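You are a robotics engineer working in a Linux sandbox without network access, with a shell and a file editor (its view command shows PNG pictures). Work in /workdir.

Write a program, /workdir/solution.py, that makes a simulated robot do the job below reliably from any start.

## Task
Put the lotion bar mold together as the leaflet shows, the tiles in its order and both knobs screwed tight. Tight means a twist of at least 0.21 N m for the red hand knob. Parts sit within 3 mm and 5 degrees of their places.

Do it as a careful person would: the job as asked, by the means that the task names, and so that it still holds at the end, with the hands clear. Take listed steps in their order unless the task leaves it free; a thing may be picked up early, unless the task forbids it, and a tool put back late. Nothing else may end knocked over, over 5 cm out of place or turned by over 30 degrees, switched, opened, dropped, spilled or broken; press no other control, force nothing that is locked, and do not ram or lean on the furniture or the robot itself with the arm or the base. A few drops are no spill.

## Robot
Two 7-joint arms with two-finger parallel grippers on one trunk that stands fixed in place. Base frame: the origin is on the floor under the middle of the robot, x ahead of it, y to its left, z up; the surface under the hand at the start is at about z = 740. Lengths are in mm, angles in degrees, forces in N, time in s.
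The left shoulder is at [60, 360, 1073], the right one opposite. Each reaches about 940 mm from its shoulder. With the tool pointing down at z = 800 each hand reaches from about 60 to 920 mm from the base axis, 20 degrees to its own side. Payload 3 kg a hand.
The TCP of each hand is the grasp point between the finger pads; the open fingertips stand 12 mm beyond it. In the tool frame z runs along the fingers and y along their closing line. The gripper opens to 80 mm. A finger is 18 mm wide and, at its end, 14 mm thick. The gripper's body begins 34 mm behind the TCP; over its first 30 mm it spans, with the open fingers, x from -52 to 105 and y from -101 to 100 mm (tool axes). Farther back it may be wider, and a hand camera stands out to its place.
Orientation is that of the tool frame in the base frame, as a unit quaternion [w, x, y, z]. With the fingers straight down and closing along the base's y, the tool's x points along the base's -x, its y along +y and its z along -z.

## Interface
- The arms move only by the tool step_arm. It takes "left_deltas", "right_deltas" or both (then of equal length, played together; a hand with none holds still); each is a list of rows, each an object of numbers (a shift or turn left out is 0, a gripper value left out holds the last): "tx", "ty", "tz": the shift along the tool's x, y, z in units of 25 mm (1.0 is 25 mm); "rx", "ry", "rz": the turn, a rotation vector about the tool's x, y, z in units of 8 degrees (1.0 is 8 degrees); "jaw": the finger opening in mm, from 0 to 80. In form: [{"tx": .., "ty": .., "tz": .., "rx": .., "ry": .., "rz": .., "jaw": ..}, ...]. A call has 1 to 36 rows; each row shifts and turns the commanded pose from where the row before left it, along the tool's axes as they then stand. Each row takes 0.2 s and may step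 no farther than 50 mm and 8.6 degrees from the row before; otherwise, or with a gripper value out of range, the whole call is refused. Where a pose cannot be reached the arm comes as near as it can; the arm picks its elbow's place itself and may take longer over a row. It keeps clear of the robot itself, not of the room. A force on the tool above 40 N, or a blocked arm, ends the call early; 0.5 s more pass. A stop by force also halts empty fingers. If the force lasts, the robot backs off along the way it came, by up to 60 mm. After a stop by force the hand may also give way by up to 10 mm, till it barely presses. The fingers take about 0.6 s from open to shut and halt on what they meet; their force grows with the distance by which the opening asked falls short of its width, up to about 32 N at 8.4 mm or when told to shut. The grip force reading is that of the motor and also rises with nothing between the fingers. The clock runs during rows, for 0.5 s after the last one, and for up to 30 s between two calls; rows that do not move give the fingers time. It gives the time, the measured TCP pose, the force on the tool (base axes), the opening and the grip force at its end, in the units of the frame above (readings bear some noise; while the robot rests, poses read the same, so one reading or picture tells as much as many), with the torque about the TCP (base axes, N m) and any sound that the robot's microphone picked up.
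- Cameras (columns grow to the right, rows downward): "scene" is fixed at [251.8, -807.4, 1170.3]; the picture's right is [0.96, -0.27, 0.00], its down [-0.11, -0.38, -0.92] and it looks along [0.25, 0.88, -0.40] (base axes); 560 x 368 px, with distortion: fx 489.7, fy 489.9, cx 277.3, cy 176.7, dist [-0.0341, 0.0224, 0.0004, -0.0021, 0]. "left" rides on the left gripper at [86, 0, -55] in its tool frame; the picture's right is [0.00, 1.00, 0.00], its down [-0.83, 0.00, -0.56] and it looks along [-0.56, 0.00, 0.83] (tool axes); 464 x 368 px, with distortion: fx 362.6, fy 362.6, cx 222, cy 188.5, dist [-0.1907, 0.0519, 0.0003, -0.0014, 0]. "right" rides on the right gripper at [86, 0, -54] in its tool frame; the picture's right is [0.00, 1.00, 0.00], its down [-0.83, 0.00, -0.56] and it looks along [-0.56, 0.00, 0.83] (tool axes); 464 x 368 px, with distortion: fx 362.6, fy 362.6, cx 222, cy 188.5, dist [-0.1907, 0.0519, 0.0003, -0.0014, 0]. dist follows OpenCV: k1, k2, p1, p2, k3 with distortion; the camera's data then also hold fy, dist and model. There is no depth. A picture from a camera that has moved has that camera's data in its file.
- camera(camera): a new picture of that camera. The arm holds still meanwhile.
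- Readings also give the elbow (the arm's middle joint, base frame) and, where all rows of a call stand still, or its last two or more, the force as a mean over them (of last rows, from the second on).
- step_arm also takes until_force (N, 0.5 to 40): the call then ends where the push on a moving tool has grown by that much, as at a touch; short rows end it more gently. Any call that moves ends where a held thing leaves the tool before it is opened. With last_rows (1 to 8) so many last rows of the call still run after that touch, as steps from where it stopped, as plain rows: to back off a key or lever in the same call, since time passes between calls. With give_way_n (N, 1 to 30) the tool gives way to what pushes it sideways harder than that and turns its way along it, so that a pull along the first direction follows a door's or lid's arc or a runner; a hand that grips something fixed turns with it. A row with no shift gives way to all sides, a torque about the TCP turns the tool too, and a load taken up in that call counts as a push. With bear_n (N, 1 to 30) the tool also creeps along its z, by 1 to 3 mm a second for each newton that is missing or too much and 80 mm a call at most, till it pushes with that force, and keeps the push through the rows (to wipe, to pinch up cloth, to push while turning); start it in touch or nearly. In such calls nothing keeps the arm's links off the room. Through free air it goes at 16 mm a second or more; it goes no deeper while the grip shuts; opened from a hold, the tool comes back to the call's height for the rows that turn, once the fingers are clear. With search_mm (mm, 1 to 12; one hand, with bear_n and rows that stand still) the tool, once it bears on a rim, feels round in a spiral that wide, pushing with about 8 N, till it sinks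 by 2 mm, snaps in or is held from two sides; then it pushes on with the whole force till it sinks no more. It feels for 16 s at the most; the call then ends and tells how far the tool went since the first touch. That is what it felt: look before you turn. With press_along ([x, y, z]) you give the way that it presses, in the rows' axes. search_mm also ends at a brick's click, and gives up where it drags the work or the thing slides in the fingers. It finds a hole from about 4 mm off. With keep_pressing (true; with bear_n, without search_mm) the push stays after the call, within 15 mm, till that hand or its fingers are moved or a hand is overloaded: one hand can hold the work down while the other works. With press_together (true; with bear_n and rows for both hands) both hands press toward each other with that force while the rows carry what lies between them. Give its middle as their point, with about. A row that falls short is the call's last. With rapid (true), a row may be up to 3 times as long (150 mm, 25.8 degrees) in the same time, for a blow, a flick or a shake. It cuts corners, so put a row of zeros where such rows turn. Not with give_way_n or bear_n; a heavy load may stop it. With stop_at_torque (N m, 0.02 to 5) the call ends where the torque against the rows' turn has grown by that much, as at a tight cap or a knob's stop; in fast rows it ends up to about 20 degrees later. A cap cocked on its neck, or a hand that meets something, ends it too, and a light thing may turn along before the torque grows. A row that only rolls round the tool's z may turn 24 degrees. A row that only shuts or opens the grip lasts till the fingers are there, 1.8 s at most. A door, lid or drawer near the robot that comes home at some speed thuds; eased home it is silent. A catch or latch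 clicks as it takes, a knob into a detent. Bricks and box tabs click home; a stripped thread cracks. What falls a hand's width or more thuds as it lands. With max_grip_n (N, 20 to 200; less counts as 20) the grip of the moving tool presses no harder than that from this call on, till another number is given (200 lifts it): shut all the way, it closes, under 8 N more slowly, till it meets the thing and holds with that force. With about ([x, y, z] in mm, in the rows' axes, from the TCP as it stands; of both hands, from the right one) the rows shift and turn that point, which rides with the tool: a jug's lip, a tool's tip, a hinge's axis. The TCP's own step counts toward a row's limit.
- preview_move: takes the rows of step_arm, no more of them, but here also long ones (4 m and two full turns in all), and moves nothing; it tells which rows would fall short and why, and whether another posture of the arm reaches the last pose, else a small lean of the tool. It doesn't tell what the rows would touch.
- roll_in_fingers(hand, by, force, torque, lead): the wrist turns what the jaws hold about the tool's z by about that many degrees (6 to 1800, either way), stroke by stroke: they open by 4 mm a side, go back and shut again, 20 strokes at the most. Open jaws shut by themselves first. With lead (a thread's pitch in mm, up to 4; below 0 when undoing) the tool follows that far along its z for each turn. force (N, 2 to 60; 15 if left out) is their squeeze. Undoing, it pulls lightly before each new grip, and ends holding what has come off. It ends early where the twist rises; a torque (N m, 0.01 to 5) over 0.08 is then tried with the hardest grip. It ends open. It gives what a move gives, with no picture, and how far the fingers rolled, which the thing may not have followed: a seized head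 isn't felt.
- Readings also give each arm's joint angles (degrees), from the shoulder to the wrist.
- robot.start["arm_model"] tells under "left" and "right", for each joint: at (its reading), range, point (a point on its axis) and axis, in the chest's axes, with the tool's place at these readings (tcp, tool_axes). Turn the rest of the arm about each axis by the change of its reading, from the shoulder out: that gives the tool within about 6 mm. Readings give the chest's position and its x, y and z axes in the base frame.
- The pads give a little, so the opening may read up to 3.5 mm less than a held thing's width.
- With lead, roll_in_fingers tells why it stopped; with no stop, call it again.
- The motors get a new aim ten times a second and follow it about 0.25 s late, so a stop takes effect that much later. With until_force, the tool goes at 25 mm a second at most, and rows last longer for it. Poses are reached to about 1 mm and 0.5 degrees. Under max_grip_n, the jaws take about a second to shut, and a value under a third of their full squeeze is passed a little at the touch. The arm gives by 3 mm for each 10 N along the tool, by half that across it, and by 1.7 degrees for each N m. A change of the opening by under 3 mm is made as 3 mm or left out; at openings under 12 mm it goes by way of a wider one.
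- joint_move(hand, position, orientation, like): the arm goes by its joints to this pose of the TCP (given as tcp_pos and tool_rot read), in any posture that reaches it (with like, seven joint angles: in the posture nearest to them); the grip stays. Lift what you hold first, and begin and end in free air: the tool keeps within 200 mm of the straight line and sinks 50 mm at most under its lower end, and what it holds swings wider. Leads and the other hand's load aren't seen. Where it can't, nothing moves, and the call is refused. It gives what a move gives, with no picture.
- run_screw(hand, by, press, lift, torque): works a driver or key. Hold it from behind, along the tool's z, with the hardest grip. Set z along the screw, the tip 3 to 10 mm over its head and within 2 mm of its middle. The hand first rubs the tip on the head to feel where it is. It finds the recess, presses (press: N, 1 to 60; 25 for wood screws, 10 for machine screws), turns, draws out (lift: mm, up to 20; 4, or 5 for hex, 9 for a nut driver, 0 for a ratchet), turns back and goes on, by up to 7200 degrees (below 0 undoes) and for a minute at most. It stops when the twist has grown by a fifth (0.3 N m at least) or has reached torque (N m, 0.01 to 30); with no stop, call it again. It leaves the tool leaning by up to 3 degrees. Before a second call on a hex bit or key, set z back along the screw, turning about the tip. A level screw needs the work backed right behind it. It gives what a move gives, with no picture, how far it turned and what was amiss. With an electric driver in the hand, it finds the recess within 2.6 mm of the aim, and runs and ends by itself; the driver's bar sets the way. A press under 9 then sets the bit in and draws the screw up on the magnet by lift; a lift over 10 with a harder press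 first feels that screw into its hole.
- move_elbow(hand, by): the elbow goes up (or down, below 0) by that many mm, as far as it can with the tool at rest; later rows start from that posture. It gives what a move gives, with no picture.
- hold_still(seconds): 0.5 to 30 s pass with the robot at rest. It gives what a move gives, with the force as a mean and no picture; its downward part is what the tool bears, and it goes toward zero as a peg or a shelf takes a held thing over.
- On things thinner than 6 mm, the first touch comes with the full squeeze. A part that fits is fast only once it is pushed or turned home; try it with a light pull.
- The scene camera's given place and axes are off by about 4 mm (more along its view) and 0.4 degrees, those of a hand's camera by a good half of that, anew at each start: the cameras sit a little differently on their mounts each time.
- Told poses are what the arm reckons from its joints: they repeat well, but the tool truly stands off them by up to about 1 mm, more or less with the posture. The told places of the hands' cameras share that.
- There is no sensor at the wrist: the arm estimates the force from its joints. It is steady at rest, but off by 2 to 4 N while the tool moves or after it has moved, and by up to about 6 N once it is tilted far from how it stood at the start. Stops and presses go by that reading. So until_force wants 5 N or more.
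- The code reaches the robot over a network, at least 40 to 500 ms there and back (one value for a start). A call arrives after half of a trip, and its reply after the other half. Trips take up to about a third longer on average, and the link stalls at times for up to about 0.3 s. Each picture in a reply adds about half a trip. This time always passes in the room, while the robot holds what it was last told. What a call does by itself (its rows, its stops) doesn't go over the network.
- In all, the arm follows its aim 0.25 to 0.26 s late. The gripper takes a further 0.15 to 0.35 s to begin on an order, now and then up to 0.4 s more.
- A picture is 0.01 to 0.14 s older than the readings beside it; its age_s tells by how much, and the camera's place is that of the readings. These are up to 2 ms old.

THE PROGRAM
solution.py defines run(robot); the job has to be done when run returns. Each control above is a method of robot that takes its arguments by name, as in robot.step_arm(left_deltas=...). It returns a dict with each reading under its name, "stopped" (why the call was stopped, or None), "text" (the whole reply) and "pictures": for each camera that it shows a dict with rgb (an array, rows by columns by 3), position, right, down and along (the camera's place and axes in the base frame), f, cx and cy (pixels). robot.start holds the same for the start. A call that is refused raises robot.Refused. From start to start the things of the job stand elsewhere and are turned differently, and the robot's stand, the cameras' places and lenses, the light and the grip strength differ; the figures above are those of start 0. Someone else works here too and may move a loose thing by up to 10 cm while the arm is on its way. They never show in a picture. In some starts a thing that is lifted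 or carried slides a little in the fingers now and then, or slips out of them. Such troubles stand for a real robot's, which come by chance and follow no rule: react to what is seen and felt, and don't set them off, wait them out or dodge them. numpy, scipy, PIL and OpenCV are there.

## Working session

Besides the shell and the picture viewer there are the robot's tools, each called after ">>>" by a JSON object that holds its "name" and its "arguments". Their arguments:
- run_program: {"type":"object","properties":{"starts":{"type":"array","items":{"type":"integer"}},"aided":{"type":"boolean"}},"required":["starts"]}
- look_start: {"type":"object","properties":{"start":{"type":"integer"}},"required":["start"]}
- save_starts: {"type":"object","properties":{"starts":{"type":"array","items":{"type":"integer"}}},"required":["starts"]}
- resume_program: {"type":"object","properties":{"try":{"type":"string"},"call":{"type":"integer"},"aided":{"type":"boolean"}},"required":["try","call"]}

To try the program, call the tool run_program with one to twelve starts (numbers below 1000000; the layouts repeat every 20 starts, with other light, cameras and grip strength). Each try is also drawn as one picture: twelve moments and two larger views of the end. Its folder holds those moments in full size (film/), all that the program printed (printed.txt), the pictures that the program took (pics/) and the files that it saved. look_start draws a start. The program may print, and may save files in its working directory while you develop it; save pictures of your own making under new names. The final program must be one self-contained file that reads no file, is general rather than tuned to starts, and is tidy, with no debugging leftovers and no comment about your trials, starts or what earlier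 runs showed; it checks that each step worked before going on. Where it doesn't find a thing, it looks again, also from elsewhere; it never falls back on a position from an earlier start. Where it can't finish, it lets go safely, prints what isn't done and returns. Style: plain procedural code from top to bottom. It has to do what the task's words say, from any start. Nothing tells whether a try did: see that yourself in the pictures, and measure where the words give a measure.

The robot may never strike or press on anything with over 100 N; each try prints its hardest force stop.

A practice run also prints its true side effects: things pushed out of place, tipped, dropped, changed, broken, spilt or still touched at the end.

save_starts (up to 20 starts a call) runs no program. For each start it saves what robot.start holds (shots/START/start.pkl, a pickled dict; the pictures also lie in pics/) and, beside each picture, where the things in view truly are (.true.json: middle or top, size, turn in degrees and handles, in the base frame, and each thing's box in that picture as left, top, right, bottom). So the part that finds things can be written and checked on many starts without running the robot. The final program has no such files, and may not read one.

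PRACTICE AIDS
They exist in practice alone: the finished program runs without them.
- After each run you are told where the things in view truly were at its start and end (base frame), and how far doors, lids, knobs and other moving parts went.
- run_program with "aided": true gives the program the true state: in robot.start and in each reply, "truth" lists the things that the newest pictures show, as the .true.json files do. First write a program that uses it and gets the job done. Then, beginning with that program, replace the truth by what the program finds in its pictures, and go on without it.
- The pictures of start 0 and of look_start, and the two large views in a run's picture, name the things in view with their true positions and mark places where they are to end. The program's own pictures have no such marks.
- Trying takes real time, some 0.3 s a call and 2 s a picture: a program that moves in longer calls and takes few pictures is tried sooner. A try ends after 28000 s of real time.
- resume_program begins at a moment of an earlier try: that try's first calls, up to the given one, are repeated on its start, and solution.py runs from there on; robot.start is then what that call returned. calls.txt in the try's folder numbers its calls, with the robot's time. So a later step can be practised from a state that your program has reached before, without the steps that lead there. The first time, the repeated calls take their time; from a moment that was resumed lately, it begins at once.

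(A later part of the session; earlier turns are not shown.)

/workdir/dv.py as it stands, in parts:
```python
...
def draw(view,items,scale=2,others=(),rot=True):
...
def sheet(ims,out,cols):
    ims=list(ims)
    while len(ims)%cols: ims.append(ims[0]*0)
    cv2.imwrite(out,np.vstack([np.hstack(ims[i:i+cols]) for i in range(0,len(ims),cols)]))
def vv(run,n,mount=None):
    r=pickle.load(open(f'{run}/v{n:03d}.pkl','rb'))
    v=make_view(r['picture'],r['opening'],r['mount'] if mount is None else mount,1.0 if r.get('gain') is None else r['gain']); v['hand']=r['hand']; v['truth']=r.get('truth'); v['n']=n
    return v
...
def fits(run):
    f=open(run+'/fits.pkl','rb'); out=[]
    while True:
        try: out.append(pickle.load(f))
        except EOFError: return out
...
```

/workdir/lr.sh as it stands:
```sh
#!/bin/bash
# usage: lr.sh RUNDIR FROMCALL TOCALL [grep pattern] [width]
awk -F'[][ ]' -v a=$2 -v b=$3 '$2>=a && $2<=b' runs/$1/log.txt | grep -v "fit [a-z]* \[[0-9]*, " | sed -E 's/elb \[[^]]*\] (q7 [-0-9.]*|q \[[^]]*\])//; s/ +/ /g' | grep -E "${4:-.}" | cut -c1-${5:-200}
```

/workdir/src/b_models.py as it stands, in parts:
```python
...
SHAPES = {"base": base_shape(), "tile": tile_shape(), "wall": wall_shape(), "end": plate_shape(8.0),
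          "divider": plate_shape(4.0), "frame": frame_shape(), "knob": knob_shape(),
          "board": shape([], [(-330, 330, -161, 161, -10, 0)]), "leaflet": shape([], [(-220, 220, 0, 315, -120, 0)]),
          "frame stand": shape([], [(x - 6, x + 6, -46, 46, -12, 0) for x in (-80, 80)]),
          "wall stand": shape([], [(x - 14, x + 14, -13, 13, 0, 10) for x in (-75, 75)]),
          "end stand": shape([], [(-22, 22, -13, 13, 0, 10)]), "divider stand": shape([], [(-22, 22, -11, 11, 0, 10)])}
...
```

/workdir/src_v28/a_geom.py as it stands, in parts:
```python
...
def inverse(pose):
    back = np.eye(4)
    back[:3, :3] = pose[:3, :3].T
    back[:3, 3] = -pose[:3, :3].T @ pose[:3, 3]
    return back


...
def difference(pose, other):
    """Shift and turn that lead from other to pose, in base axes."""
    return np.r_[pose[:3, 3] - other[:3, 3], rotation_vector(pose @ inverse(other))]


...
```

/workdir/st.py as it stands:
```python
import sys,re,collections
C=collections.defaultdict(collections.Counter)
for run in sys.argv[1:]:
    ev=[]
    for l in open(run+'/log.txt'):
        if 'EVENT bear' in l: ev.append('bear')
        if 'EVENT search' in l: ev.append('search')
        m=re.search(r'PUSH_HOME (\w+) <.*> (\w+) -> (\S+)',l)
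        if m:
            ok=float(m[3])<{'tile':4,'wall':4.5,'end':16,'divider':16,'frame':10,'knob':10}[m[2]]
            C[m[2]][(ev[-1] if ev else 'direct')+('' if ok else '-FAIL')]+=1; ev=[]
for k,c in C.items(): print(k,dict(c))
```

>>> {"name": "run_program", "arguments": {"starts": [80,81,82,83,84,85,86,87,88,89,90,91]}}

```text
start 80: the program ran to its end; ended at 1439 s after 591 calls; force stops 0; side effects: none; picture: runs/030_start80/film.png
truly, at the start (base frame, mm): mold base middle [511.0, -60.0, 790.0], turned -90.0 degrees; honeycomb tile middle [510.0, 135.0, 756.0], turned -55.0 degrees; flower tile middle [526.0, 323.0, 746.0], turned 97.0 degrees; leaf tile middle [626.0, 127.0, 756.0], turned -95.0 degrees; star tile middle [447.0, 291.0, 752.0], turned 144.0 degrees; stripe tile middle [614.0, 329.0, 746.0], turned -102.0 degrees; long mold wall middle [373.0, -60.0, 772.0], turned -90.0 degrees; long mold wall middle [419.0, -60.0, 772.0], turned -90.0 degrees; mold end middle [621.0, -305.0, 769.0], turned 0.0 degrees; mold divider middle [578.0, -305.0, 769.0], turned 0.0 degrees; mold divider middle [535.0, -305.0, 769.0], turned 0.0 degrees; mold divider middle [492.0, -305.0, 769.0], turned 0.0 degrees; mold divider middle [449.0, -305.0, 769.0], turned 0.0 degrees; mold end middle [406.0, -305.0, 769.0], turned 0.0 degrees; clamp frame middle [625.0, -60.0, 766.0], turned -90.0 degrees; red hand knob middle [436.0, 150.0, 760.0], turned -90.0 degrees
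truly, at the end (base frame, mm): mold base middle [503.0, -64.0, 790.0], turned -89.0 degrees; honeycomb tile middle [501.0, 16.0, 776.0], turned -89.0 degrees; flower tile middle [502.0, -24.0, 776.0], turned 92.0 degrees; leaf tile middle [503.0, -64.0, 776.0], turned -88.0 degrees; star tile middle [504.0, -104.0, 776.0], turned 92.0 degrees; stripe tile middle [505.0, -144.0, 776.0], turned -88.0 degrees; long mold wall middle [471.0, -65.0, 786.0], turned -89.0 degrees; long mold wall middle [535.0, -63.0, 786.0], turned -89.0 degrees; mold end middle [501.0, 38.0, 789.0], turned -89.0 degrees; mold divider middle [505.0, -123.0, 789.0], turned -89.0 degrees; mold divider middle [504.0, -84.0, 789.0], turned -89.0 degrees; mold divider middle [503.0, -44.0, 789.0], turned -88.0 degrees; mold divider middle [502.0, -3.0, 789.0], turned -89.0 degrees; mold end middle [506.0, -166.0, 789.0], turned -89.0 degrees; clamp frame middle [504.0, -64.0, 812.0], turned -89.0 degrees; red hand knob middle [506.0, -197.0, 826.0], turned -131.0 degrees
The mold is put together and both knobs are tight.

start 81: the program ran to its end; ended at 1287 s after 541 calls; force stops 0; side effects: none; picture: runs/030_start81/film.png
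truly, at the start (base frame, mm): mold base middle [661.0, 140.0, 790.0], turned -90.0 degrees; honeycomb tile middle [651.0, 350.0, 756.0], turned -90.0 degrees; flower tile middle [531.0, 527.0, 746.0], turned 64.0 degrees; leaf tile middle [763.0, 359.0, 756.0], turned -155.0 degrees; star tile middle [640.0, 534.0, 746.0], turned 103.0 degrees; stripe tile middle [733.0, 483.0, 753.0], turned -15.0 degrees; long mold wall middle [523.0, 140.0, 772.0], turned -90.0 degrees; long mold wall middle [569.0, 140.0, 772.0], turned -90.0 degrees; mold end middle [771.0, -105.0, 769.0], turned 0.0 degrees; mold divider middle [728.0, -105.0, 769.0], turned 0.0 degrees; mold divider middle [685.0, -105.0, 769.0], turned 0.0 degrees; mold divider middle [642.0, -105.0, 769.0], turned 0.0 degrees; mold divider middle [599.0, -105.0, 769.0], turned 0.0 degrees; mold end middle [556.0, -105.0, 769.0], turned 0.0 degrees; clamp frame middle [775.0, 140.0, 766.0], turned -90.0 degrees; red hand knob middle [586.0, 350.0, 760.0], turned -90.0 degrees
truly, at the end (base frame, mm): mold base middle [658.0, 139.0, 790.0], turned -91.0 degrees; honeycomb tile middle [659.0, 219.0, 776.0], turned -91.0 degrees; flower tile middle [659.0, 179.0, 776.0], turned -91.0 degrees; leaf tile middle [658.0, 139.0, 776.0], turned 89.0 degrees; star tile middle [658.0, 99.0, 776.0], turned 89.0 degrees; stripe tile middle [657.0, 59.0, 776.0], turned -91.0 degrees; long mold wall middle [690.0, 138.0, 786.0], turned -91.0 degrees; long mold wall middle [626.0, 139.0, 786.0], turned -91.0 degrees; mold end middle [657.0, 37.0, 789.0], turned -91.0 degrees; mold divider middle [658.0, 79.0, 789.0], turned -91.0 degrees; mold divider middle [658.0, 118.0, 789.0], turned 89.0 degrees; mold divider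 middle [659.0, 158.0, 789.0], turned 89.0 degrees; mold divider middle [659.0, 198.0, 789.0], turned 89.0 degrees; mold end middle [660.0, 241.0, 789.0], turned 89.0 degrees; clamp frame middle [658.0, 139.0, 812.0], turned -91.0 degrees; red hand knob middle [656.0, 6.0, 826.0], turned -136.0 degrees
The mold is put together and both knobs are tight.

start 82: the program ran to its end; ended at 1651 s after 665 calls; force stops 0; side effects: none; picture: runs/030_start82/film.png
truly, at the start (base frame, mm): mold base middle [561.0, 90.0, 790.0], turned -90.0 degrees; honeycomb tile middle [568.0, 282.0, 756.0], turned 6.0 degrees; flower tile middle [594.0, 366.0, 756.0], turned 137.0 degrees; leaf tile middle [695.0, 293.0, 756.0], turned 93.0 degrees; star tile middle [618.0, 471.0, 746.0], turned 120.0 degrees; stripe tile middle [501.0, 365.0, 756.0], turned -18.0 degrees; long mold wall middle [423.0, 90.0, 772.0], turned -90.0 degrees; long mold wall middle [469.0, 90.0, 772.0], turned -90.0 degrees; mold end middle [671.0, -155.0, 769.0], turned 0.0 degrees; mold divider middle [628.0, -155.0, 769.0], turned 0.0 degrees; mold divider middle [585.0, -155.0, 769.0], turned 0.0 degrees; mold divider middle [542.0, -155.0, 769.0], turned 0.0 degrees; mold divider middle [499.0, -155.0, 769.0], turned 0.0 degrees; mold end middle [456.0, -155.0, 769.0], turned 0.0 degrees; clamp frame middle [675.0, 90.0, 766.0], turned -90.0 degrees; red hand knob middle [504.0, 275.0, 760.0], turned -54.0 degrees
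truly, at the end (base frame, mm): mold base middle [544.0, 74.0, 790.0], turned -97.0 degrees; honeycomb tile middle [554.0, 154.0, 776.0], turned -97.0 degrees; flower tile middle [549.0, 115.0, 776.0], turned 83.0 degrees; leaf tile middle [544.0, 75.0, 776.0], turned -97.0 degrees; star tile middle [539.0, 35.0, 776.0], turned 83.0 degrees; stripe tile middle [534.0, -5.0, 776.0], turned -97.0 degrees; long mold wall middle [576.0, 70.0, 786.0], turned -97.0 degrees; long mold wall middle [513.0, 78.0, 786.0], turned -97.0 degrees; mold end middle [532.0, -27.0, 789.0], turned -97.0 degrees; mold divider middle [537.0, 15.0, 789.0], turned -97.0 degrees; mold divider middle [552.0, 134.0, 789.0], turned 83.0 degrees; mold divider middle [547.0, 94.0, 789.0], turned 83.0 degrees; mold divider middle [542.0, 54.0, 789.0], turned -97.0 degrees; mold end middle [557.0, 176.0, 789.0], turned 83.0 degrees; clamp frame middle [545.0, 74.0, 812.0], turned -97.0 degrees; red hand knob middle [561.0, 206.0, 826.0], turned -76.0 degrees
The mold is put together and both knobs are tight.

start 83: the program ran to its end; ended at 1453 s after 585 calls; force stops 0; side effects: none; picture: runs/030_start83/film.png
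truly, at the start (base frame, mm): mold base middle [611.0, 40.0, 790.0], turned -90.0 degrees; honeycomb tile middle [601.0, 250.0, 756.0], turned -90.0 degrees; flower tile middle [766.0, 426.0, 746.0], turned 156.0 degrees; leaf tile middle [748.0, 244.0, 756.0], turned 83.0 degrees; star tile middle [519.0, 346.0, 756.0], turned -169.0 degrees; stripe tile middle [694.0, 314.0, 756.0], turned -32.0 degrees; long mold wall middle [473.0, 40.0, 772.0], turned -90.0 degrees; long mold wall middle [519.0, 40.0, 772.0], turned -90.0 degrees; mold end middle [721.0, -205.0, 769.0], turned 0.0 degrees; mold divider middle [678.0, -205.0, 769.0], turned 0.0 degrees; mold divider middle [635.0, -205.0, 769.0], turned 0.0 degrees; mold divider middle [592.0, -205.0, 769.0], turned 0.0 degrees; mold divider middle [549.0, -205.0, 769.0], turned 0.0 degrees; mold end middle [506.0, -205.0, 769.0], turned 0.0 degrees; clamp frame middle [725.0, 40.0, 766.0], turned -90.0 degrees; red hand knob middle [527.0, 193.0, 760.0], turned 102.0 degrees
truly, at the end (base frame, mm): mold base middle [606.0, 34.0, 790.0], turned -93.0 degrees; honeycomb tile middle [610.0, 114.0, 776.0], turned -93.0 degrees; flower tile middle [608.0, 74.0, 776.0], turned 87.0 degrees; leaf tile middle [606.0, 34.0, 776.0], turned -93.0 degrees; star tile middle [604.0, -6.0, 776.0], turned 87.0 degrees; stripe tile middle [602.0, -46.0, 776.0], turned -93.0 degrees; long mold wall middle [638.0, 33.0, 786.0], turned -93.0 degrees; long mold wall middle [574.0, 36.0, 786.0], turned -93.0 degrees; mold end middle [601.0, -67.0, 789.0], turned -92.0 degrees; mold divider middle [603.0, -26.0, 789.0], turned -92.0 degrees; mold divider middle [605.0, 14.0, 789.0], turned -93.0 degrees; mold divider middle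 [607.0, 54.0, 789.0], turned -92.0 degrees; mold divider middle [609.0, 94.0, 789.0], turned 88.0 degrees; mold end middle [611.0, 136.0, 789.0], turned 88.0 degrees; clamp frame middle [606.0, 34.0, 812.0], turned -93.0 degrees; red hand knob middle [600.0, -99.0, 826.0], turned 9.0 degrees
The mold is put together and both knobs are tight.

start 84: the program ran to its end; ended at 1624 s after 653 calls; force stops 0; side effects: none; picture: runs/030_start84/film.png
truly, at the start (base frame, mm): mold base middle [515.0, 35.0, 790.0], turned -88.0 degrees; honeycomb tile middle [513.0, 247.0, 756.0], turned 40.0 degrees; flower tile middle [616.0, 358.0, 756.0], turned -78.0 degrees; leaf tile middle [621.0, 259.0, 756.0], turned 59.0 degrees; star tile middle [533.0, 387.0, 752.0], turned -10.0 degrees; stripe tile middle [430.0, 312.0, 756.0], turned 167.0 degrees; long mold wall middle [377.0, 31.0, 772.0], turned -88.0 degrees; long mold wall middle [423.0, 32.0, 772.0], turned -88.0 degrees; mold end middle [632.0, -207.0, 769.0], turned 2.0 degrees; mold divider middle [589.0, -208.0, 769.0], turned 2.0 degrees; mold divider middle [546.0, -210.0, 769.0], turned 2.0 degrees; mold divider middle [503.0, -211.0, 769.0], turned 2.0 degrees; mold divider middle [460.0, -212.0, 769.0], turned 2.0 degrees; mold end middle [417.0, -213.0, 769.0], turned 2.0 degrees; clamp frame middle [629.0, 38.0, 766.0], turned -88.0 degrees; red hand knob middle [434.0, 242.0, 760.0], turned -88.0 degrees
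truly, at the end (base frame, mm): mold base middle [495.0, 16.0, 790.0], turned -89.0 degrees; honeycomb tile middle [494.0, 96.0, 776.0], turned 92.0 degrees; flower tile middle [495.0, 56.0, 776.0], turned -88.0 degrees; leaf tile middle [496.0, 16.0, 776.0], turned 92.0 degrees; star tile middle [497.0, -23.0, 776.0], turned -88.0 degrees; stripe tile middle [498.0, -64.0, 776.0], turned 91.0 degrees; long mold wall middle [464.0, 16.0, 786.0], turned -89.0 degrees; long mold wall middle [528.0, 17.0, 786.0], turned -89.0 degrees; mold end middle [498.0, -86.0, 789.0], turned -89.0 degrees; mold divider middle [497.0, -44.0, 789.0], turned -89.0 degrees; mold divider middle [496.0, -4.0, 789.0], turned -89.0 degrees; mold divider middle [495.0, 36.0, 789.0], turned -89.0 degrees; mold divider middle [494.0, 76.0, 789.0], turned -89.0 degrees; mold end middle [493.0, 118.0, 789.0], turned -89.0 degrees; clamp frame middle [496.0, 16.0, 812.0], turned -88.0 degrees; red hand knob middle [499.0, -117.0, 826.0], turned -161.0 degrees
The mold is put together and both knobs are tight.

start 85: the program ran to its end; ended at 2333 s after 1134 calls; force stops 0; side effects: none; picture: runs/030_start85/film.png
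truly, at the start (base frame, mm): mold base middle [510.0, 62.0, 790.0], turned -88.0 degrees; honeycomb tile middle [480.0, 282.0, 756.0], turned -11.0 degrees; flower tile middle [614.0, 469.0, 746.0], turned 99.0 degrees; leaf tile middle [635.0, 262.0, 756.0], turned 180.0 degrees; star tile middle [483.0, 452.0, 746.0], turned -139.0 degrees; stripe tile middle [380.0, 346.0, 756.0], turned 70.0 degrees; long mold wall middle [372.0, 58.0, 772.0], turned -88.0 degrees; long mold wall middle [418.0, 59.0, 772.0], turned -88.0 degrees; mold end middle [627.0, -180.0, 769.0], turned 2.0 degrees; mold divider middle [584.0, -181.0, 769.0], turned 2.0 degrees; mold divider middle [541.0, -183.0, 769.0], turned 2.0 degrees; mold divider middle [498.0, -184.0, 769.0], turned 2.0 degrees; mold divider middle [455.0, -185.0, 769.0], turned 2.0 degrees; mold end middle [412.0, -186.0, 769.0], turned 2.0 degrees; clamp frame middle [624.0, 65.0, 766.0], turned -88.0 degrees; red hand knob middle [414.0, 210.0, 760.0], turned -88.0 degrees
truly, at the end (base frame, mm): mold base middle [509.0, 47.0, 790.0], turned -99.0 degrees; honeycomb tile middle [521.0, 126.0, 776.0], turned -99.0 degrees; flower tile middle [516.0, 87.0, 776.0], turned 81.0 degrees; leaf tile middle [510.0, 47.0, 776.0], turned 81.0 degrees; star tile middle [504.0, 8.0, 776.0], turned 81.0 degrees; stripe tile middle [498.0, -32.0, 776.0], turned 81.0 degrees; long mold wall middle [478.0, 52.0, 786.0], turned -99.0 degrees; long mold wall middle [541.0, 43.0, 786.0], turned -99.0 degrees; mold end middle [494.0, -53.0, 789.0], turned -99.0 degrees; mold divider middle [519.0, 107.0, 789.0], turned 81.0 degrees; mold divider middle [501.0, -12.0, 789.0], turned -99.0 degrees; mold divider middle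 [507.0, 28.0, 789.0], turned -99.0 degrees; mold divider middle [513.0, 67.0, 789.0], turned -99.0 degrees; mold end middle [525.0, 148.0, 789.0], turned -99.0 degrees; clamp frame middle [509.0, 48.0, 812.0], turned -99.0 degrees; red hand knob middle [489.0, -84.0, 826.0], turned -168.0 degrees
Not done: the knobs aren't tight.

start 86: the program ran to its end; ended at 1417 s after 594 calls; force stops 0; side effects: none; picture: runs/030_start86/film.png
truly, at the start (base frame, mm): mold base middle [602.0, -42.0, 790.0], turned 88.0 degrees; honeycomb tile middle [629.0, 183.0, 756.0], turned -114.0 degrees; flower tile middle [667.0, 310.0, 756.0], turned -179.0 degrees; leaf tile middle [705.0, 200.0, 756.0], turned -90.0 degrees; star tile middle [522.0, 313.0, 756.0], turned -73.0 degrees; stripe tile middle [611.0, 302.0, 756.0], turned -166.0 degrees; long mold wall middle [476.0, -9.0, 772.0], turned -90.0 degrees; long mold wall middle [522.0, -9.0, 772.0], turned -90.0 degrees; mold end middle [723.0, -255.0, 769.0], turned 0.0 degrees; mold divider middle [680.0, -255.0, 769.0], turned 0.0 degrees; mold divider middle [637.0, -255.0, 769.0], turned 0.0 degrees; mold divider middle [594.0, -255.0, 769.0], turned 0.0 degrees; mold divider middle [551.0, -255.0, 769.0], turned 0.0 degrees; mold end middle [508.0, -254.0, 769.0], turned 0.0 degrees; clamp frame middle [728.0, -10.0, 766.0], turned -90.0 degrees; red hand knob middle [529.0, 155.0, 760.0], turned 92.0 degrees
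truly, at the end (base frame, mm): mold base middle [598.0, -42.0, 790.0], turned 87.0 degrees; honeycomb tile middle [594.0, -121.0, 776.0], turned -93.0 degrees; flower tile middle [596.0, -81.0, 776.0], turned 87.0 degrees; leaf tile middle [598.0, -42.0, 776.0], turned -93.0 degrees; long mold wall middle [566.0, -40.0, 786.0], turned -93.0 degrees; long mold wall middle [630.0, -43.0, 786.0], turned -93.0 degrees; mold end middle [592.0, -143.0, 789.0], turned -93.0 degrees; mold divider middle [595.0, -101.0, 789.0], turned -93.0 degrees; mold divider middle [597.0, -62.0, 789.0], turned -93.0 degrees; mold divider middle [599.0, -21.0, 789.0], turned -93.0 degrees; mold divider middle [601.0, 18.0, 789.0], turned -93.0 degrees; mold end middle [603.0, 60.0, 789.0], turned -93.0 degrees; clamp frame middle [598.0, -42.0, 812.0], turned -93.0 degrees; red hand knob middle [605.0, 91.0, 826.0], turned 65.0 degrees; red hand knob middle [591.0, -174.0, 826.0], turned -98.0 degrees
The mold is put together and both knobs are tight.

start 87: the program ran to its end; ended at 1464 s after 573 calls; force stops 0; side effects: none; picture: runs/030_start87/film.png
truly, at the start (base frame, mm): mold base middle [661.0, 140.0, 790.0], turned -90.0 degrees; honeycomb tile middle [651.0, 350.0, 756.0], turned -90.0 degrees; flower tile middle [704.0, 513.0, 746.0], turned 40.0 degrees; leaf tile middle [779.0, 359.0, 756.0], turned -117.0 degrees; star tile middle [556.0, 500.0, 752.0], turned 27.0 degrees; stripe tile middle [540.0, 415.0, 756.0], turned -104.0 degrees; long mold wall middle [523.0, 140.0, 772.0], turned -90.0 degrees; long mold wall middle [569.0, 140.0, 772.0], turned -90.0 degrees; mold end middle [771.0, -105.0, 769.0], turned 0.0 degrees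; mold divider middle [728.0, -105.0, 769.0], turned 0.0 degrees; mold divider middle [685.0, -105.0, 769.0], turned 0.0 degrees; mold divider middle [642.0, -105.0, 769.0], turned 0.0 degrees; mold divider middle [599.0, -105.0, 769.0], turned 0.0 degrees; mold end middle [556.0, -105.0, 769.0], turned 0.0 degrees; clamp frame middle [775.0, 140.0, 766.0], turned -90.0 degrees; red hand knob middle [586.0, 350.0, 760.0], turned -90.0 degrees
truly, at the end (base frame, mm): mold base middle [656.0, 138.0, 790.0], turned -91.0 degrees; honeycomb tile middle [658.0, 218.0, 776.0], turned -91.0 degrees; flower tile middle [657.0, 178.0, 776.0], turned -91.0 degrees; leaf tile middle [656.0, 138.0, 776.0], turned -91.0 degrees; star tile middle [655.0, 98.0, 776.0], turned -91.0 degrees; stripe tile middle [654.0, 58.0, 776.0], turned -91.0 degrees; long mold wall middle [688.0, 138.0, 786.0], turned -91.0 degrees; long mold wall middle [624.0, 139.0, 786.0], turned -91.0 degrees; mold end middle [653.0, 37.0, 789.0], turned -91.0 degrees; mold divider middle [654.0, 78.0, 789.0], turned -91.0 degrees; mold divider middle [655.0, 118.0, 789.0], turned 89.0 degrees; mold divider middle [656.0, 158.0, 789.0], turned 89.0 degrees; mold divider middle [657.0, 198.0, 789.0], turned 89.0 degrees; mold end middle [658.0, 240.0, 789.0], turned 89.0 degrees; clamp frame middle [656.0, 139.0, 812.0], turned -91.0 degrees; red hand knob middle [653.0, 5.0, 826.0], turned -128.0 degrees
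The mold is put together and both knobs are tight.

start 88: the program ran to its end; ended at 1347 s after 564 calls; force stops 0; side effects: none; picture: runs/030_start88/film.png
truly, at the start (base frame, mm): mold base middle [511.0, 90.0, 790.0], turned -90.0 degrees; honeycomb tile middle [487.0, 309.0, 756.0], turned -70.0 degrees; flower tile middle [641.0, 431.0, 753.0], turned 111.0 degrees; leaf tile middle [570.0, 315.0, 756.0], turned -13.0 degrees; stripe tile middle [522.0, 478.0, 746.0], turned -68.0 degrees; long mold wall middle [373.0, 90.0, 772.0], turned -90.0 degrees; long mold wall middle [419.0, 90.0, 772.0], turned -90.0 degrees; mold end middle [621.0, -155.0, 769.0], turned 0.0 degrees; mold divider middle [578.0, -155.0, 769.0], turned 0.0 degrees; mold divider middle [535.0, -155.0, 769.0], turned 0.0 degrees; mold divider middle [492.0, -155.0, 769.0], turned 0.0 degrees; mold divider middle [449.0, -155.0, 769.0], turned 0.0 degrees; mold end middle [406.0, -155.0, 769.0], turned 0.0 degrees; clamp frame middle [625.0, 90.0, 766.0], turned -90.0 degrees; red hand knob middle [405.0, 265.0, 760.0], turned 162.0 degrees; red hand knob middle [368.0, 321.0, 760.0], turned 83.0 degrees
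truly, at the end (base frame, mm): mold base middle [502.0, 82.0, 790.0], turned -93.0 degrees; honeycomb tile middle [507.0, 161.0, 776.0], turned -94.0 degrees; flower tile middle [505.0, 121.0, 776.0], turned 87.0 degrees; leaf tile middle [503.0, 81.0, 776.0], turned -93.0 degrees; star tile middle [500.0, 42.0, 776.0], turned -93.0 degrees; stripe tile middle [498.0, 2.0, 776.0], turned -93.0 degrees; long mold wall middle [535.0, 79.0, 786.0], turned -94.0 degrees; long mold wall middle [471.0, 83.0, 786.0], turned -93.0 degrees; mold end middle [509.0, 183.0, 789.0], turned 86.0 degrees; mold divider middle [506.0, 141.0, 789.0], turned 86.0 degrees; mold divider middle [504.0, 101.0, 789.0], turned 86.0 degrees; mold divider middle [499.0, 22.0, 789.0], turned -94.0 degrees; mold divider middle [502.0, 61.0, 789.0], turned -94.0 degrees; mold end middle [497.0, -20.0, 789.0], turned -93.0 degrees; clamp frame middle [503.0, 81.0, 812.0], turned -94.0 degrees; red hand knob middle [494.0, -51.0, 826.0], turned 113.0 degrees
The mold is put together and both knobs are tight.

start 89: the program ran to its end; ended at 1419 s after 562 calls; force stops 0; side effects: none; picture: runs/030_start89/film.png
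truly, at the start (base frame, mm): mold base middle [513.0, 14.0, 790.0], turned -88.0 degrees; honeycomb tile middle [517.0, 205.0, 756.0], turned -170.0 degrees; flower tile middle [452.0, 284.0, 756.0], turned -99.0 degrees; leaf tile middle [639.0, 211.0, 756.0], turned 107.0 degrees; star tile middle [447.0, 422.0, 746.0], turned 176.0 degrees; stripe tile middle [547.0, 437.0, 746.0], turned -34.0 degrees; long mold wall middle [376.0, 9.0, 772.0], turned -88.0 degrees; long mold wall middle [422.0, 10.0, 772.0], turned -88.0 degrees; mold end middle [633.0, -227.0, 769.0], turned 2.0 degrees; mold divider middle [590.0, -229.0, 769.0], turned 2.0 degrees; mold divider middle [547.0, -230.0, 769.0], turned 2.0 degrees; mold divider middle [504.0, -232.0, 769.0], turned 2.0 degrees; mold divider middle [461.0, -233.0, 769.0], turned 2.0 degrees; mold end middle [418.0, -235.0, 769.0], turned 2.0 degrees; clamp frame middle [627.0, 18.0, 766.0], turned -88.0 degrees; red hand knob middle [431.0, 221.0, 760.0], turned -88.0 degrees
truly, at the end (base frame, mm): mold base middle [508.0, 10.0, 790.0], turned -90.0 degrees; honeycomb tile middle [507.0, 90.0, 776.0], turned 90.0 degrees; flower tile middle [508.0, 50.0, 776.0], turned -89.0 degrees; leaf tile middle [508.0, 11.0, 776.0], turned 90.0 degrees; star tile middle [508.0, -30.0, 776.0], turned 90.0 degrees; stripe tile middle [508.0, -69.0, 776.0], turned -90.0 degrees; long mold wall middle [476.0, 10.0, 786.0], turned -90.0 degrees; long mold wall middle [540.0, 10.0, 786.0], turned -90.0 degrees; mold end middle [508.0, -92.0, 789.0], turned -90.0 degrees; mold divider middle [508.0, -50.0, 789.0], turned -90.0 degrees; mold divider middle [508.0, -9.0, 789.0], turned -90.0 degrees; mold divider middle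 [508.0, 30.0, 789.0], turned -90.0 degrees; mold divider middle [508.0, 70.0, 789.0], turned -90.0 degrees; mold end middle [508.0, 112.0, 789.0], turned -90.0 degrees; clamp frame middle [508.0, 11.0, 812.0], turned -90.0 degrees; red hand knob middle [508.0, -123.0, 826.0], turned -168.0 degrees
The mold is put together and both knobs are tight.

start 90: the program ran to its end; ended at 1727 s after 868 calls; force stops 0; side effects: none; picture: runs/030_start90/film.png
truly, at the start (base frame, mm): mold base middle [564.0, -16.0, 790.0], turned -88.0 degrees; honeycomb tile middle [569.0, 197.0, 756.0], turned 136.0 degrees; flower tile middle [560.0, 283.0, 756.0], turned 27.0 degrees; leaf tile middle [646.0, 197.0, 756.0], turned -88.0 degrees; star tile middle [629.0, 383.0, 746.0], turned 105.0 degrees; stripe tile middle [488.0, 313.0, 756.0], turned -169.0 degrees; long mold wall middle [426.0, -22.0, 772.0], turned -88.0 degrees; long mold wall middle [472.0, -20.0, 772.0], turned -88.0 degrees; mold end middle [684.0, -256.0, 769.0], turned 2.0 degrees; mold divider middle [641.0, -258.0, 769.0], turned 2.0 degrees; mold divider middle [598.0, -260.0, 769.0], turned 2.0 degrees; mold divider middle [555.0, -262.0, 769.0], turned 2.0 degrees; mold divider middle [512.0, -263.0, 769.0], turned 2.0 degrees; mold end middle [469.0, -265.0, 769.0], turned 2.0 degrees; clamp frame middle [678.0, -11.0, 766.0], turned -88.0 degrees; red hand knob middle [481.0, 191.0, 760.0], turned -88.0 degrees
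truly, at the end (base frame, mm): mold base middle [564.0, -17.0, 790.0], turned -87.0 degrees; honeycomb tile middle [560.0, 63.0, 776.0], turned 93.0 degrees; flower tile middle [562.0, 23.0, 776.0], turned -88.0 degrees; leaf tile middle [564.0, -17.0, 776.0], turned -87.0 degrees; star tile middle [565.0, -57.0, 776.0], turned 93.0 degrees; stripe tile middle [567.0, -97.0, 776.0], turned 93.0 degrees; long mold wall middle [530.0, -18.0, 786.0], turned -87.0 degrees; long mold wall middle [601.0, -15.0, 786.0], turned -87.0 degrees; mold end middle [567.0, 86.0, 799.0], turned -87.0 degrees; mold divider middle [641.0, -258.0, 769.0], turned 2.0 degrees; mold divider middle [598.0, -260.0, 769.0], turned 2.0 degrees; mold divider middle [555.0, -262.0, 769.0], turned 2.0 degrees; mold divider middle [513.0, -263.0, 769.0], turned 2.0 degrees; mold end middle [550.0, 27.0, 804.0], turned 3.0 degrees; clamp frame middle [678.0, -11.0, 766.0], turned -88.0 degrees; red hand knob middle [481.0, 191.0, 760.0], turned -88.0 degrees
Not done: still to be fitted and screwed down: end, end, divider, divider, divider, divider, clamp frame, knob, knob.

start 91: the program ran to its end; ended at 1221 s after 539 calls; force stops 0; side effects: none; picture: runs/030_start91/film.png
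truly, at the start (base frame, mm): mold base middle [516.0, -48.0, 790.0], turned -89.0 degrees; honeycomb tile middle [504.0, 161.0, 756.0], turned -89.0 degrees; flower tile middle [559.0, 274.0, 756.0], turned 177.0 degrees; leaf tile middle [636.0, 177.0, 756.0], turned 99.0 degrees; star tile middle [549.0, 354.0, 746.0], turned 90.0 degrees; stripe tile middle [456.0, 263.0, 756.0], turned 48.0 degrees; long mold wall middle [378.0, -50.0, 772.0], turned -89.0 degrees; long mold wall middle [424.0, -49.0, 772.0], turned -89.0 degrees; mold end middle [629.0, -292.0, 769.0], turned 1.0 degrees; mold divider middle [586.0, -293.0, 769.0], turned 1.0 degrees; mold divider middle [543.0, -293.0, 769.0], turned 1.0 degrees; mold divider middle [500.0, -294.0, 769.0], turned 1.0 degrees; mold divider middle [457.0, -294.0, 769.0], turned 1.0 degrees; mold end middle [414.0, -295.0, 769.0], turned 1.0 degrees; clamp frame middle [630.0, -47.0, 766.0], turned -89.0 degrees; red hand knob middle [439.0, 161.0, 760.0], turned -89.0 degrees
truly, at the end (base frame, mm): mold base middle [508.0, -50.0, 790.0], turned -92.0 degrees; honeycomb tile middle [510.0, 30.0, 776.0], turned -91.0 degrees; flower tile middle [509.0, -10.0, 776.0], turned 89.0 degrees; leaf tile middle [508.0, -50.0, 776.0], turned 89.0 degrees; star tile middle [507.0, -90.0, 776.0], turned 89.0 degrees; stripe tile middle [506.0, -130.0, 776.0], turned 89.0 degrees; long mold wall middle [476.0, -49.0, 786.0], turned -92.0 degrees; long mold wall middle [540.0, -51.0, 786.0], turned -92.0 degrees; mold end middle [511.0, 52.0, 789.0], turned -91.0 degrees; mold divider middle [507.0, -109.0, 789.0], turned -92.0 degrees; mold divider middle [508.0, -70.0, 789.0], turned -91.0 degrees; mold divider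 middle [509.0, -30.0, 789.0], turned -91.0 degrees; mold divider middle [510.0, 10.0, 789.0], turned -91.0 degrees; mold end middle [506.0, -152.0, 789.0], turned -91.0 degrees; clamp frame middle [509.0, -50.0, 812.0], turned -92.0 degrees; red hand knob middle [504.0, -183.0, 826.0], turned -144.0 degrees
The mold is put together and both knobs are tight.
```

```bash
cd /workdir; python ev.py runs/030_*; python st.py runs/030_*
```

```text
== runs/030_start80 The mold is put together and both knobs are tight.
   [257] divider pale: plan(r c1.4 t0 w4) slid(-0,-4,-0)@269v80 bear(0,0,-0)@272v80 search(-7,-3,-0)@273v80 push3
   [322] divider pale: plan(r c1.2 t0 w4) slid(-0,-3,-0)@334v98 bear(0,0,-0)@337v98 push2
   [369] knob red: plan(l c2.5 t8 w32) PICK-lost@382v112 INSPECT-no@387v114 survey@427v126(2) plan(l c2.8 t8 w32) push9
   [485] tighten: t t t t {the twist at the wrist rose to the torque asked for}@544 T t {the twist at the wrist rose to the torque asked for}@568 T {the twist at the wrist rose to the torque asked for}@580 T
== runs/030_start81 The mold is put together and both knobs are tight.
   [232] end teal: plan(r c4.9 t0 w8) slid(-1,-2,-2)@248v73 push1
   [403] knob red: plan(l c22.1 t75 w32 REGRIP) setdown@416 plan(l c1.4 t8 w32) push7
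   [442] tighten: t t t t t t t t T T
== runs/030_start82 The mold is put together and both knobs are tight.
   [68] tile purple: plan(l c1.6 t0 w54) {SLIP5}@80 plan(l c1.6 t0 w54) bear(0,0,-3)@100v29 push-0
   [107] tile green: plan(l c2.0 t0 w34 REGRIP) {SLIP5}@119 setdown@122 plan(l c2.0 t0 w34 REGRIP) setdown@140 plan(l c2.5 t0 w54) bear(0,0,-3)@160v46 push0
   [239] wall pale: plan(l c-0.3 t0 w8) {SLIP5}@247 survey@286v84(10) plan(l c-0.3 t0 w8) bear(0,0,0)@305v88 push2
   [334] end teal: plan(r c4.3 t0 w8) bear(0,-0,-15)@353v100 search(-2,-2,-4)@354v100 push-1
   [407] divider pale: plan(r c1.2 t0 w4) slid(-0,-2,-0)@423v118 bear(0,0,0)@426v118 push2
   [433] divider pale: plan(r c1.2 t0 w4) slid(-0,-2,-0)@445v124 bear(0,0,-0)@448v124 push2
   [530] tighten: t t t t t t T t {the twist at the wrist rose to the torque asked for}@637 NOTSIT@640v166 T T
== runs/030_start83 The mold is put together and both knobs are tight.
   [93] tile green: plan(l c2.2 t0 w34 REGRIP) setdown@110 plan(l c2.6 t0 w54) push0
   [299] divider pale: plan(r c1.2 t0 w4) slid(-0,-2,-0)@315v90 push1
   [345] divider pale: plan(r c1.2 t0 w4) slid(-0,-2,0)@357v102 push1
   [366] frame dark: plan(r c3.6 t0 w12) bear(0,0,-0)@381v108 search(-1,-1,-5)@382v108 push-0
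   [422] knob red: plan(l c10.1 t150 w32 REGRIP) setdown@435 plan(l c29.7 t75 w32 REGRIP) setdown@453 plan(l c1.4 t8 w32) push7
   [479] tighten: t t t t t t T T
== runs/030_start84 The mold is put together and both knobs are tight.
   [41] tile yellow: plan(l c2.4 t0 w54) {SLIP5}@53 plan(l c2.4 t0 w54) bear(0,0,-3)@73v21 push-0
   [130] tile pink: plan(l c4.8 t8 w54) slid(-1,2,-2)@146v45 push0
   [225] end teal: plan(r c4.8 t0 w8) slid(-3,-2,-3)@240v72 bear(0,0,-0)@245v73 push2
   [252] end teal: plan(r c4.3 t0 w8) slid(-2,-1,-1)@264v79 push1
   [273] divider pale: plan(r c1.6 t0 w4) slid(-3,-5,-3)@285v85 bear(-0,0,-1)@290v86 search(-3,-1,-1)@291v86 push3
   [298] divider pale: plan(r c1.3 t0 w4) slid(-2,-4,-2)@310v92 bear(1,0,-1)@315v93 search(-8,-4,-1)@316v93 push3
   [323] divider pale: plan(r c1.2 t0 w4) slid(-2,-3,-2)@335v99 bear(0,0,-0)@338v99 search(-2,-4,-0)@339v99 push3 survey@388v113(4) NOTSIT@392v115 PRESSDOWN@397 NOTSIT@402v117 PRESSDOWN@407 NOTSIT@412v119 survey@412v119(1) plan(l c1.5 t0 w4) bear(-0,0,-17)@429v124 search(-1,1,-18)@430v124 push4
   [437] divider pale: plan(r c1.2 t0 w4) slid(-0,-4,-0)@453v130 bear(-0,0,-0)@456v130 search(-6,-5,0)@457v130 push4
   [539] tighten: t t t t t NOTSIT@613v166 t T {the twist at the wrist rose to the torque asked for}@642 T
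== runs/030_start85 Not done: the knobs aren't tight.
   [211] end teal: plan(r c5.1 t0 w8) slid(-2,-1,-1)@226v67 push1
   [289] divider pale: plan(r c1.5 t0 w4) slid(-0,-5,-0)@305v85 bear(0,0,-0)@308v85 push3
   [315] divider pale: plan(r c1.3 t0 w4) slid(-0,-5,-0)@327v91 bear(0,0,-0)@330v91 search(-4,-3,0)@331v91 push4
   [338] divider pale: plan(r c1.2 t0 w4) slid(-0,-4,-0)@350v97 bear(0,0,-0)@353v97 push3
   [435] tighten: t t t t t T T t {the twist at the wrist rose to the torque asked for}@542 T {the grip shut on nothing}@554 NOTSIT@557v141 INSPECT-no@566v145 survey@607v157(1) t
   [607] knob red: survey@647v169(1) survey@651v171(1) survey@691v183(1) survey@695v185(1) survey@735v197(1) survey@739v199(1) survey@779v211(1) survey@783v213(1) survey@823v225(1) survey@827v227(1) survey@867v239(1) survey@871v241(1) survey@911v253(1) survey@915v255(1) survey@955v267(1) survey@959v269(1) survey@999v281(1) survey@1003v283(1) survey@1043v295(1) survey@1047v297(1) survey@1087v309(1) survey@1091v311(1) survey@1131v323(1)
== runs/030_start86 The mold is put together and both knobs are tight.
   [41] tile yellow: plan(l c3.5 t8 w54) PICK-lost@50v15 INSPECT-no@55v17 survey@95v29(16) plan(l c3.6 t8 w54) slid(-0,2,-3)@111v35 push0
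   [309] divider pale: plan(r c1.3 t0 w4) slid(-0,-4,-0)@321v98 bear(-0,-0,-18)@324v98 push2
   [331] divider pale: plan(r c1.3 t0 w4) slid(-0,-4,-0)@343v104 bear(-0,0,-17)@346v104 push2
   [375] divider pale: plan(r c1.2 t0 w4) slid(-0,-4,-0)@387v116 bear(-1,-0,-18)@390v116 push2
   [397] frame dark: plan(r c2.1 t0 w12) bear(0,-0,-5)@412v122 search(-1,-1,-7)@413v122 push1
   [453] knob red: plan(l c3.1 t45 w32 REGRIP) setdown@466 plan(l c1.8 t8 w32) push8
   [492] tighten: t t t t {the twist at the wrist rose to the torque asked for}@547 T t {the twist at the wrist rose to the torque asked for}@571 T {the twist at the wrist rose to the torque asked for}@583 T
== runs/030_start87 The mold is put together and both knobs are tight.
   [67] tile purple: plan(l c2.5 t0 w54) slid(-0,2,-3)@83v25 push0
   [119] tile pink: plan(l c4.8 t15 w54) bear(0,0,-0)@138v42 search(-4,0,-3)@139v42 push0
   [213] end teal: plan(l c3.3 t0 w8) {SLIP4}@222 LOST@222v66 survey@263v78(9) plan(l c3.3 t0 w8) push-1
   [284] end teal: plan(r c5.0 t0 w8) slid(-2,-3,-2)@300v88 bear(-0,0,-1)@305v89 push2
   [337] divider pale: plan(l c1.2 t0 w4) bear(1,-0,-0)@352v101 search(2,1,-20)@353v101 push-0
   [360] divider pale: plan(r c2.3 t8 w4) bear(0,-1,-15)@379v107 search(-0,0,-4)@380v107 push0
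   [387] divider pale: plan(r c1.4 t0 w4) slid(-2,-3,-2)@399v113 bear(1,0,-0)@404v114 search(-2,-1,-1)@405v114 push3
   [412] frame dark: plan(l c4.6 t0 w12) slid(2,4,4)@428v120 push-1
   [490] tighten: t t t t t t {the twist at the wrist rose to the torque asked for}@552 T {the twist at the wrist rose to the torque asked for}@562 T
== runs/030_start88 The mold is put together and both knobs are tight.
   [66] tile purple: plan(l c3.7 t22 w54) slid(2,-1,8)@82v25 push1
   [143] tile orange: plan(l c3.4 t8 w54) bear(0,0,-0)@162v50 search(-4,-1,-4)@163v50 push-0
   [409] knob red: plan(l c2.9 t8 w32) bear(-0,0,-0)@426v120 search(-1,1,-4)@427v120 push8
   [434] tighten: t t t t {the twist at the wrist rose to the torque asked for}@493 T t {the twist at the wrist rose to the torque asked for}@517 T t T T
== runs/030_start89 The mold is put together and both knobs are tight.
   [92] tile green: plan(l c5.8 t8 w54) bear(0,0,-0)@111v33 push3
   [213] end teal: plan(r c4.8 t0 w8) slid(-3,-1,-3)@228v67 bear(0,0,-0)@233v68 push1
   [261] divider pale: plan(r c1.5 t0 w4) slid(-3,-3,-4)@273v80 bear(1,0,-1)@278v81 search(-2,-2,-1)@279v81 push3
   [286] divider pale: plan(r c1.3 t0 w4) slid(-2,-2,-2)@298v87 bear(0,0,-1)@303v88 push2
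   [310] divider pale: plan(r c1.3 t0 w4) slid(-2,-3,-3)@322v94 bear(0,0,-1)@327v95 search(-2,-2,-1)@328v95 push2
   [432] tighten: t t t t t t T t T {the twist at the wrist rose to the torque asked for}@551 T
== runs/030_start90 Not done: still to be fitted and screwed down: end, end, divider, divider, divider, divider, clamp frame, knob, knob.
   [118] tile pink: plan(l c1.8 t0 w54) bear(0,0,-0)@137v41 search(-1,0,-3)@138v41 push0
   [170] wall pale: plan(l c-0.5 t0 w8) {SLIP4}@181 LOST@181v53 survey@222v65(11) plan(l c-0.5 t0 w8) slid(-1,-7,-1)@234v69 push1
   [265] end teal: plan(r c4.4 t0 w8) {SLIP13}@277 LOST@277v79 survey@318v91(8) survey@322v93(1) plan(r c4.5 t0 w8) bear(0,0,-3)@337v97 search(6,-2,-7)@338v97 push7 MEASURE_MOLD-no@385v111 MEASURE_MOLD-no@389v113 survey@389v113(7) survey@393v115(1) MEASURE_MOLD-no@433v127 MEASURE_MOLD-no@437v129 survey@437v129(7) survey@441v131(1) MEASURE_MOLD-no@481v143 MEASURE_MOLD-no@485v145 survey@485v145(7) survey@489v147(1) MEASURE_MOLD-no@529v159 survey@529v159(7) survey@533v161(1) MEASURE_MOLD-no@573v173 MEASURE_MOLD-no@577v175 survey@577v175(7) survey@581v177(1) MEASURE_MOLD-no@621v189 MEASURE_MOLD-no@625v191 survey@625v191(7) survey@629v193(1) MEASURE_MOLD-no@669v205 MEASURE_MOLD-no@673v207 survey@673...
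== runs/030_start91 The mold is put together and both knobs are tight.
   [214] end teal: plan(r c4.5 t0 w8) slid(-2,-1,-1)@226v67 push1
   [237] end teal: plan(r c4.7 t0 w8) slid(-2,-1,-1)@249v74 push1
   [258] divider pale: plan(r c1.3 t0 w4) slid(-3,-4,-3)@270v80 bear(0,1,-1)@275v81 push3
   [282] divider pale: plan(r c1.3 t0 w4) slid(-2,-4,-2)@294v87 bear(-0,-0,-1)@299v88 push3
   [306] divider pale: plan(r c1.3 t0 w4) slid(-0,-3,-0)@318v94 bear(0,1,0)@321v94 push3
   [328] divider pale: plan(r c1.3 t0 w4) slid(-0,-2,-0)@340v100 bear(-1,0,-13)@343v100 search(-3,-0,-6)@344v100 push2
   [433] tighten: t t t t t T T T
tile {'direct': 46, 'bear': 11, 'search': 3}
wall {'bear': 5, 'direct': 19}
end {'direct': 17, 'bear': 4, 'search': 2}
divider {'search': 13, 'direct': 18, 'bear': 14}
frame {'direct': 9, 'search': 2}
knob {'direct': 18, 'bear': 3, 'search': 1}
```

```bash
cd /workdir && ./lr.sh 030_start91 258 280 . 230; cat ov.py
```

```text
[258 403s] look 76
[258 403s] MISFIT [ ] teal end <[ 517.9 -150.6 770.2] h0.7 l0.1> <[102. 0. 20.] h90.0 l0.0> -> <[ 0.4 0.3 -0.8] h0.0 l0.1> (1.5s)
[258 403s] SITS teal end <[ 517.9 -150.6 770.2] h0.7 l0.1> <[102. 0. 20.] h90.0 l0.0> <[ 0.4 0.3 -0.8] h0.0 l0.1> -> True (0.0s)
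[258 403s] SEE_HOME teal end <[ 517.9 -150.6 770.2] h0.7 l0.1> <[102. 0. 20.] h90.0 l0.0> -> seated (1.9s)
[258 403s] INSERT -> seated (3.1s)
[258 403s] MOUNT divider pale
[258 403s] CHOOSE -> PLAN pale divider <[ 456.5 -297.2 750.5] h90.8 l0.0> right cost 1.3 grip <[-0. 0. 28.8] h180.0 l180.0> w4 tilt None seat <[-60. 0. 20.] h90.0 l0.0> (0.8s)
[259 407s] move r [ 456.5 -297.2 850. ] miss [ 0.34 -0.2 -0.26 0.08 -0.24 0.06] F [-2.3 1.8 -0.2] w 79.5 {} 
[260 407s] look 77
[260 407s] fit divider [77] [ 0.01 -0.41 0. -0. -0. -0.16] 0.86
[261 409s] move r [ 456.7 -297.3 849.9] miss [-0.43 0.3 -0.13 0.04 -0.12 0.11] F [-1. 2.4 0.5] w 15.0 {'jaw': 15.0, 'rest': 0} 
[262 411s] move r [ 456.9 -297.2 801.3] miss [-0.07 0.78 -0.11 -0.08 0.41 -0.19] F [-0.7 -0.5 0.3] w 15.0 {'pace': 15, 'rest': 2} 
[263 411s] look 78
[264 413s] move r [ 456.7 -297.1 779.3] miss [-0.09 0.21 0.43 0.08 -0.08 -0.27] F [-0.1 0.4 -0.2] w 15.0 {'pace': 5, 'until_force': 10} 
[265 415s] move r [ 456.7 -297. 779.5] miss [-0.04 0.11 0.22 0.04 -0.04 -0.14] F [-0.1 0.5 -0.1] w 4.0 {'jaw': 0, 'rest': 2} 
[266 416s] move r [ 456.6 -296.9 804.6] miss [-0.32 -0.15 -0.59 0.02 -0.02 0.01] F [-2.2 0.8 -1.1] w 4.0 {'pace': 8} 
[266 416s] PICK -> held (0.2s)
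[267 420s] move r [515.8 11.1 872.7] miss [-1.55 -0.24 0.46 -0. -0.03 0.44] F [-1.7 0.2 -0.8] w 4.0 {} 
[268 420s] look 79
[269 422s] move r [515.8 11.1 848.7] miss [-0.15 -0.64 -0.24 -0. -0.03 -0.02] F [ 0.1 -0.2 -0.1] w 4.0 {'pace': 6, 'until_force': 15} 
[270 422s] look 80
[270 422s] EVENT slid(-3,-4,-3)
[271 425s] move r [513.9 10.5 846.2] miss [ 0.22 0.72 0.45 -0.05 0.03 0.01] F [-1.3 0.8 0.2] w 4.0 {'pace': 6, 'until_force': 15} 
[272 425s] look 81
[272 425s] LINE_UP right <[-60. 0. 20.] h90.0 l0.0> 4 -> <[513.7 10.6 796.9] h-179.3 l177.3> (4.1s)
[273 428s] move r [513.7 10.6 837.9] miss [ 0.22 -0.4 0.41 -0.06 0.03 -0.02] F [-0.9 0.7 1. ] w 4.0 {'pace': 5} 
[274 432s] move r [513.7 10.6 794.9] miss [-0.38 -0. 6.01 -0.06 -0.2 -0.25] F [-1.8 0. -0.2] w 4.0 {'pace': 3, 'until_force': 8, 'rest': 0} NOT
[275 434s] EVENT bear(0,1,-1)
[275 434s] PUSH_HOME right <[513.7 10.6 796.9] h-179.3 l177.3> divider -> 2.61 (0.0s)
[276 436s] move r [513.5 11.3 799.5] miss [ 0. -0.2 0. 0. 0. 0. ] F [-0.9 -1. 0. ] w 9.9 {'jaw': 10.0, 'rest': 2} 
[277 438s] move r [514.9 11.2 834.5] miss [-0.4 -0.61 -5.17 -0.12 0.46 0. ] F [-0.8 1.5 -0.4] w 9.9 {'pace': 12} 
[278 442s] move r [508. -15.3 919.2] miss [ 1.05 -0.5 -2.66 0.04 0.32 0.21] F [-1.4 0.3 -1.1] w 9.9 {} 
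[279 443s] move r [508.5 -15.5 917.9] miss [ 0.42 -0.25 -1.23 0.02 0.16 0.1 ] F [-1.6 0.3 -1. ] w 79.8 {'jaw': 80.0} 
[280 443s] look 82
"""ov.py cols scale start:view ... : views with the last fits drawn"""
from dv import *
cols=int(sys.argv[1]); sc=float(sys.argv[2]); ims=[]
for a in sys.argv[3:]:
    r,n=a.split(':'); n=int(n); r=sorted(glob.glob(f'runs/*_start{r}'))[-1] if '_' not in r else 'runs/'+r
    best={}
    for ns,k,g,(p,s),o,kw in fits(r):
        if n==ns[-1] and (k not in best or s>best[k][1]): best[k]=(p,s,kw.get('form'),[(SHAPES[a],b) for a,b in o if a!='mold'])
    v=vv(r,n); im=draw(v,[],sc,rot=False)
    for k,(p,s,form,o) in best.items():
        form=SHAPES.get(k,form)
        if form is None: continue
        if p[2,3]<300: p=v['tool']@p
        pr=edge_probes(v,form,p,o,3)
        if not len(pr['points']): continue
        off,w=nearest_edges(pr,1.5)
        for q,o_,ww in zip(pr['pixels'],off,w):
            q=(q+0.5)*sc-0.5
            cv2.circle(im,(int(q[0]*16),int(q[1]*16)),12,((0,255,0) if k!='mold' else (255,255,0)) if abs(o_)<1 and ww>0.3 else ((0,0,255) if k!='mold' else (255,0,255)),-1,cv2.LINE_AA,4)
    im=cv2.rotate(im,cv2.ROTATE_180); cv2.putText(im,a+' '+' '.join(f'{k}{b[1]:.2f}' for k,b in best.items()),(100,18),0,0.55,(0,255,255),2); ims.append(im)
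sheet(ims,'tmp/a.png',cols)
```

```bash
cd /workdir && cat > t_held.py <<'E'
from dv import *
def held_fits(run,n):
    return [(g,r,kw) for ns,k,g,r,o,kw in fits(run) if ns[-1]==n and k in('divider','end','wall','tile','knob','frame') and g[2,3]<300],[k for ns,k,g,r,o,kw in fits(run) if ns[-1]==n and g[2,3]<300][0]
if __name__=='__main__':
    ims=[]
    for a in sys.argv[1:]:
        run,n=a.split(':'); run='runs/'+run; n=int(n)
        fs,k=held_fits(run,n); v=vv(run,n); h=dict(v,tool=np.eye(4),camera=inverse(v['tool'])@v['camera'])
        for g,(p,s),kw in fs: print(a,difference(p,fs[0][0]),round(s,2))
        best=max(fs,key=lambda f:f[1][1])[1][0]
        for p in (None,fs[0][0],best):
            im=draw(h,[] if p is None else [(SHAPES[k],p)],3,rot=False)
            ims.append(im[:,170*3:280*3])
    sheet(ims,'tmp/a.png',len(ims))
E
python t_held.py 030_start91:80 030_start84:85
```

```text
030_start91:80 [-0.18  0.05 -0.1   0.   -0.    0.01] 0.71
030_start91:80 [-0.16  0.   -6.46 -0.   -0.01  0.01] 0.68
030_start91:80 [-0.43  0.03  8.78  0.   -0.04  0.01] 0.55
030_start91:80 [-2.61  0.08 -3.66  0.01 -2.8   0.02] 0.95
030_start84:85 [-0.02  0.02 -0.02  0.    0.   -0.  ] 0.52
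030_start84:85 [-0.18 -0.03 -7.6  -0.   -0.   -0.  ] 0.66
030_start84:85 [-0.45  0.04  7.66  0.   -0.02  0.01] 0.45
030_start84:85 [-2.57  0.03 -4.66  0.   -2.54  0.01] 0.93
```

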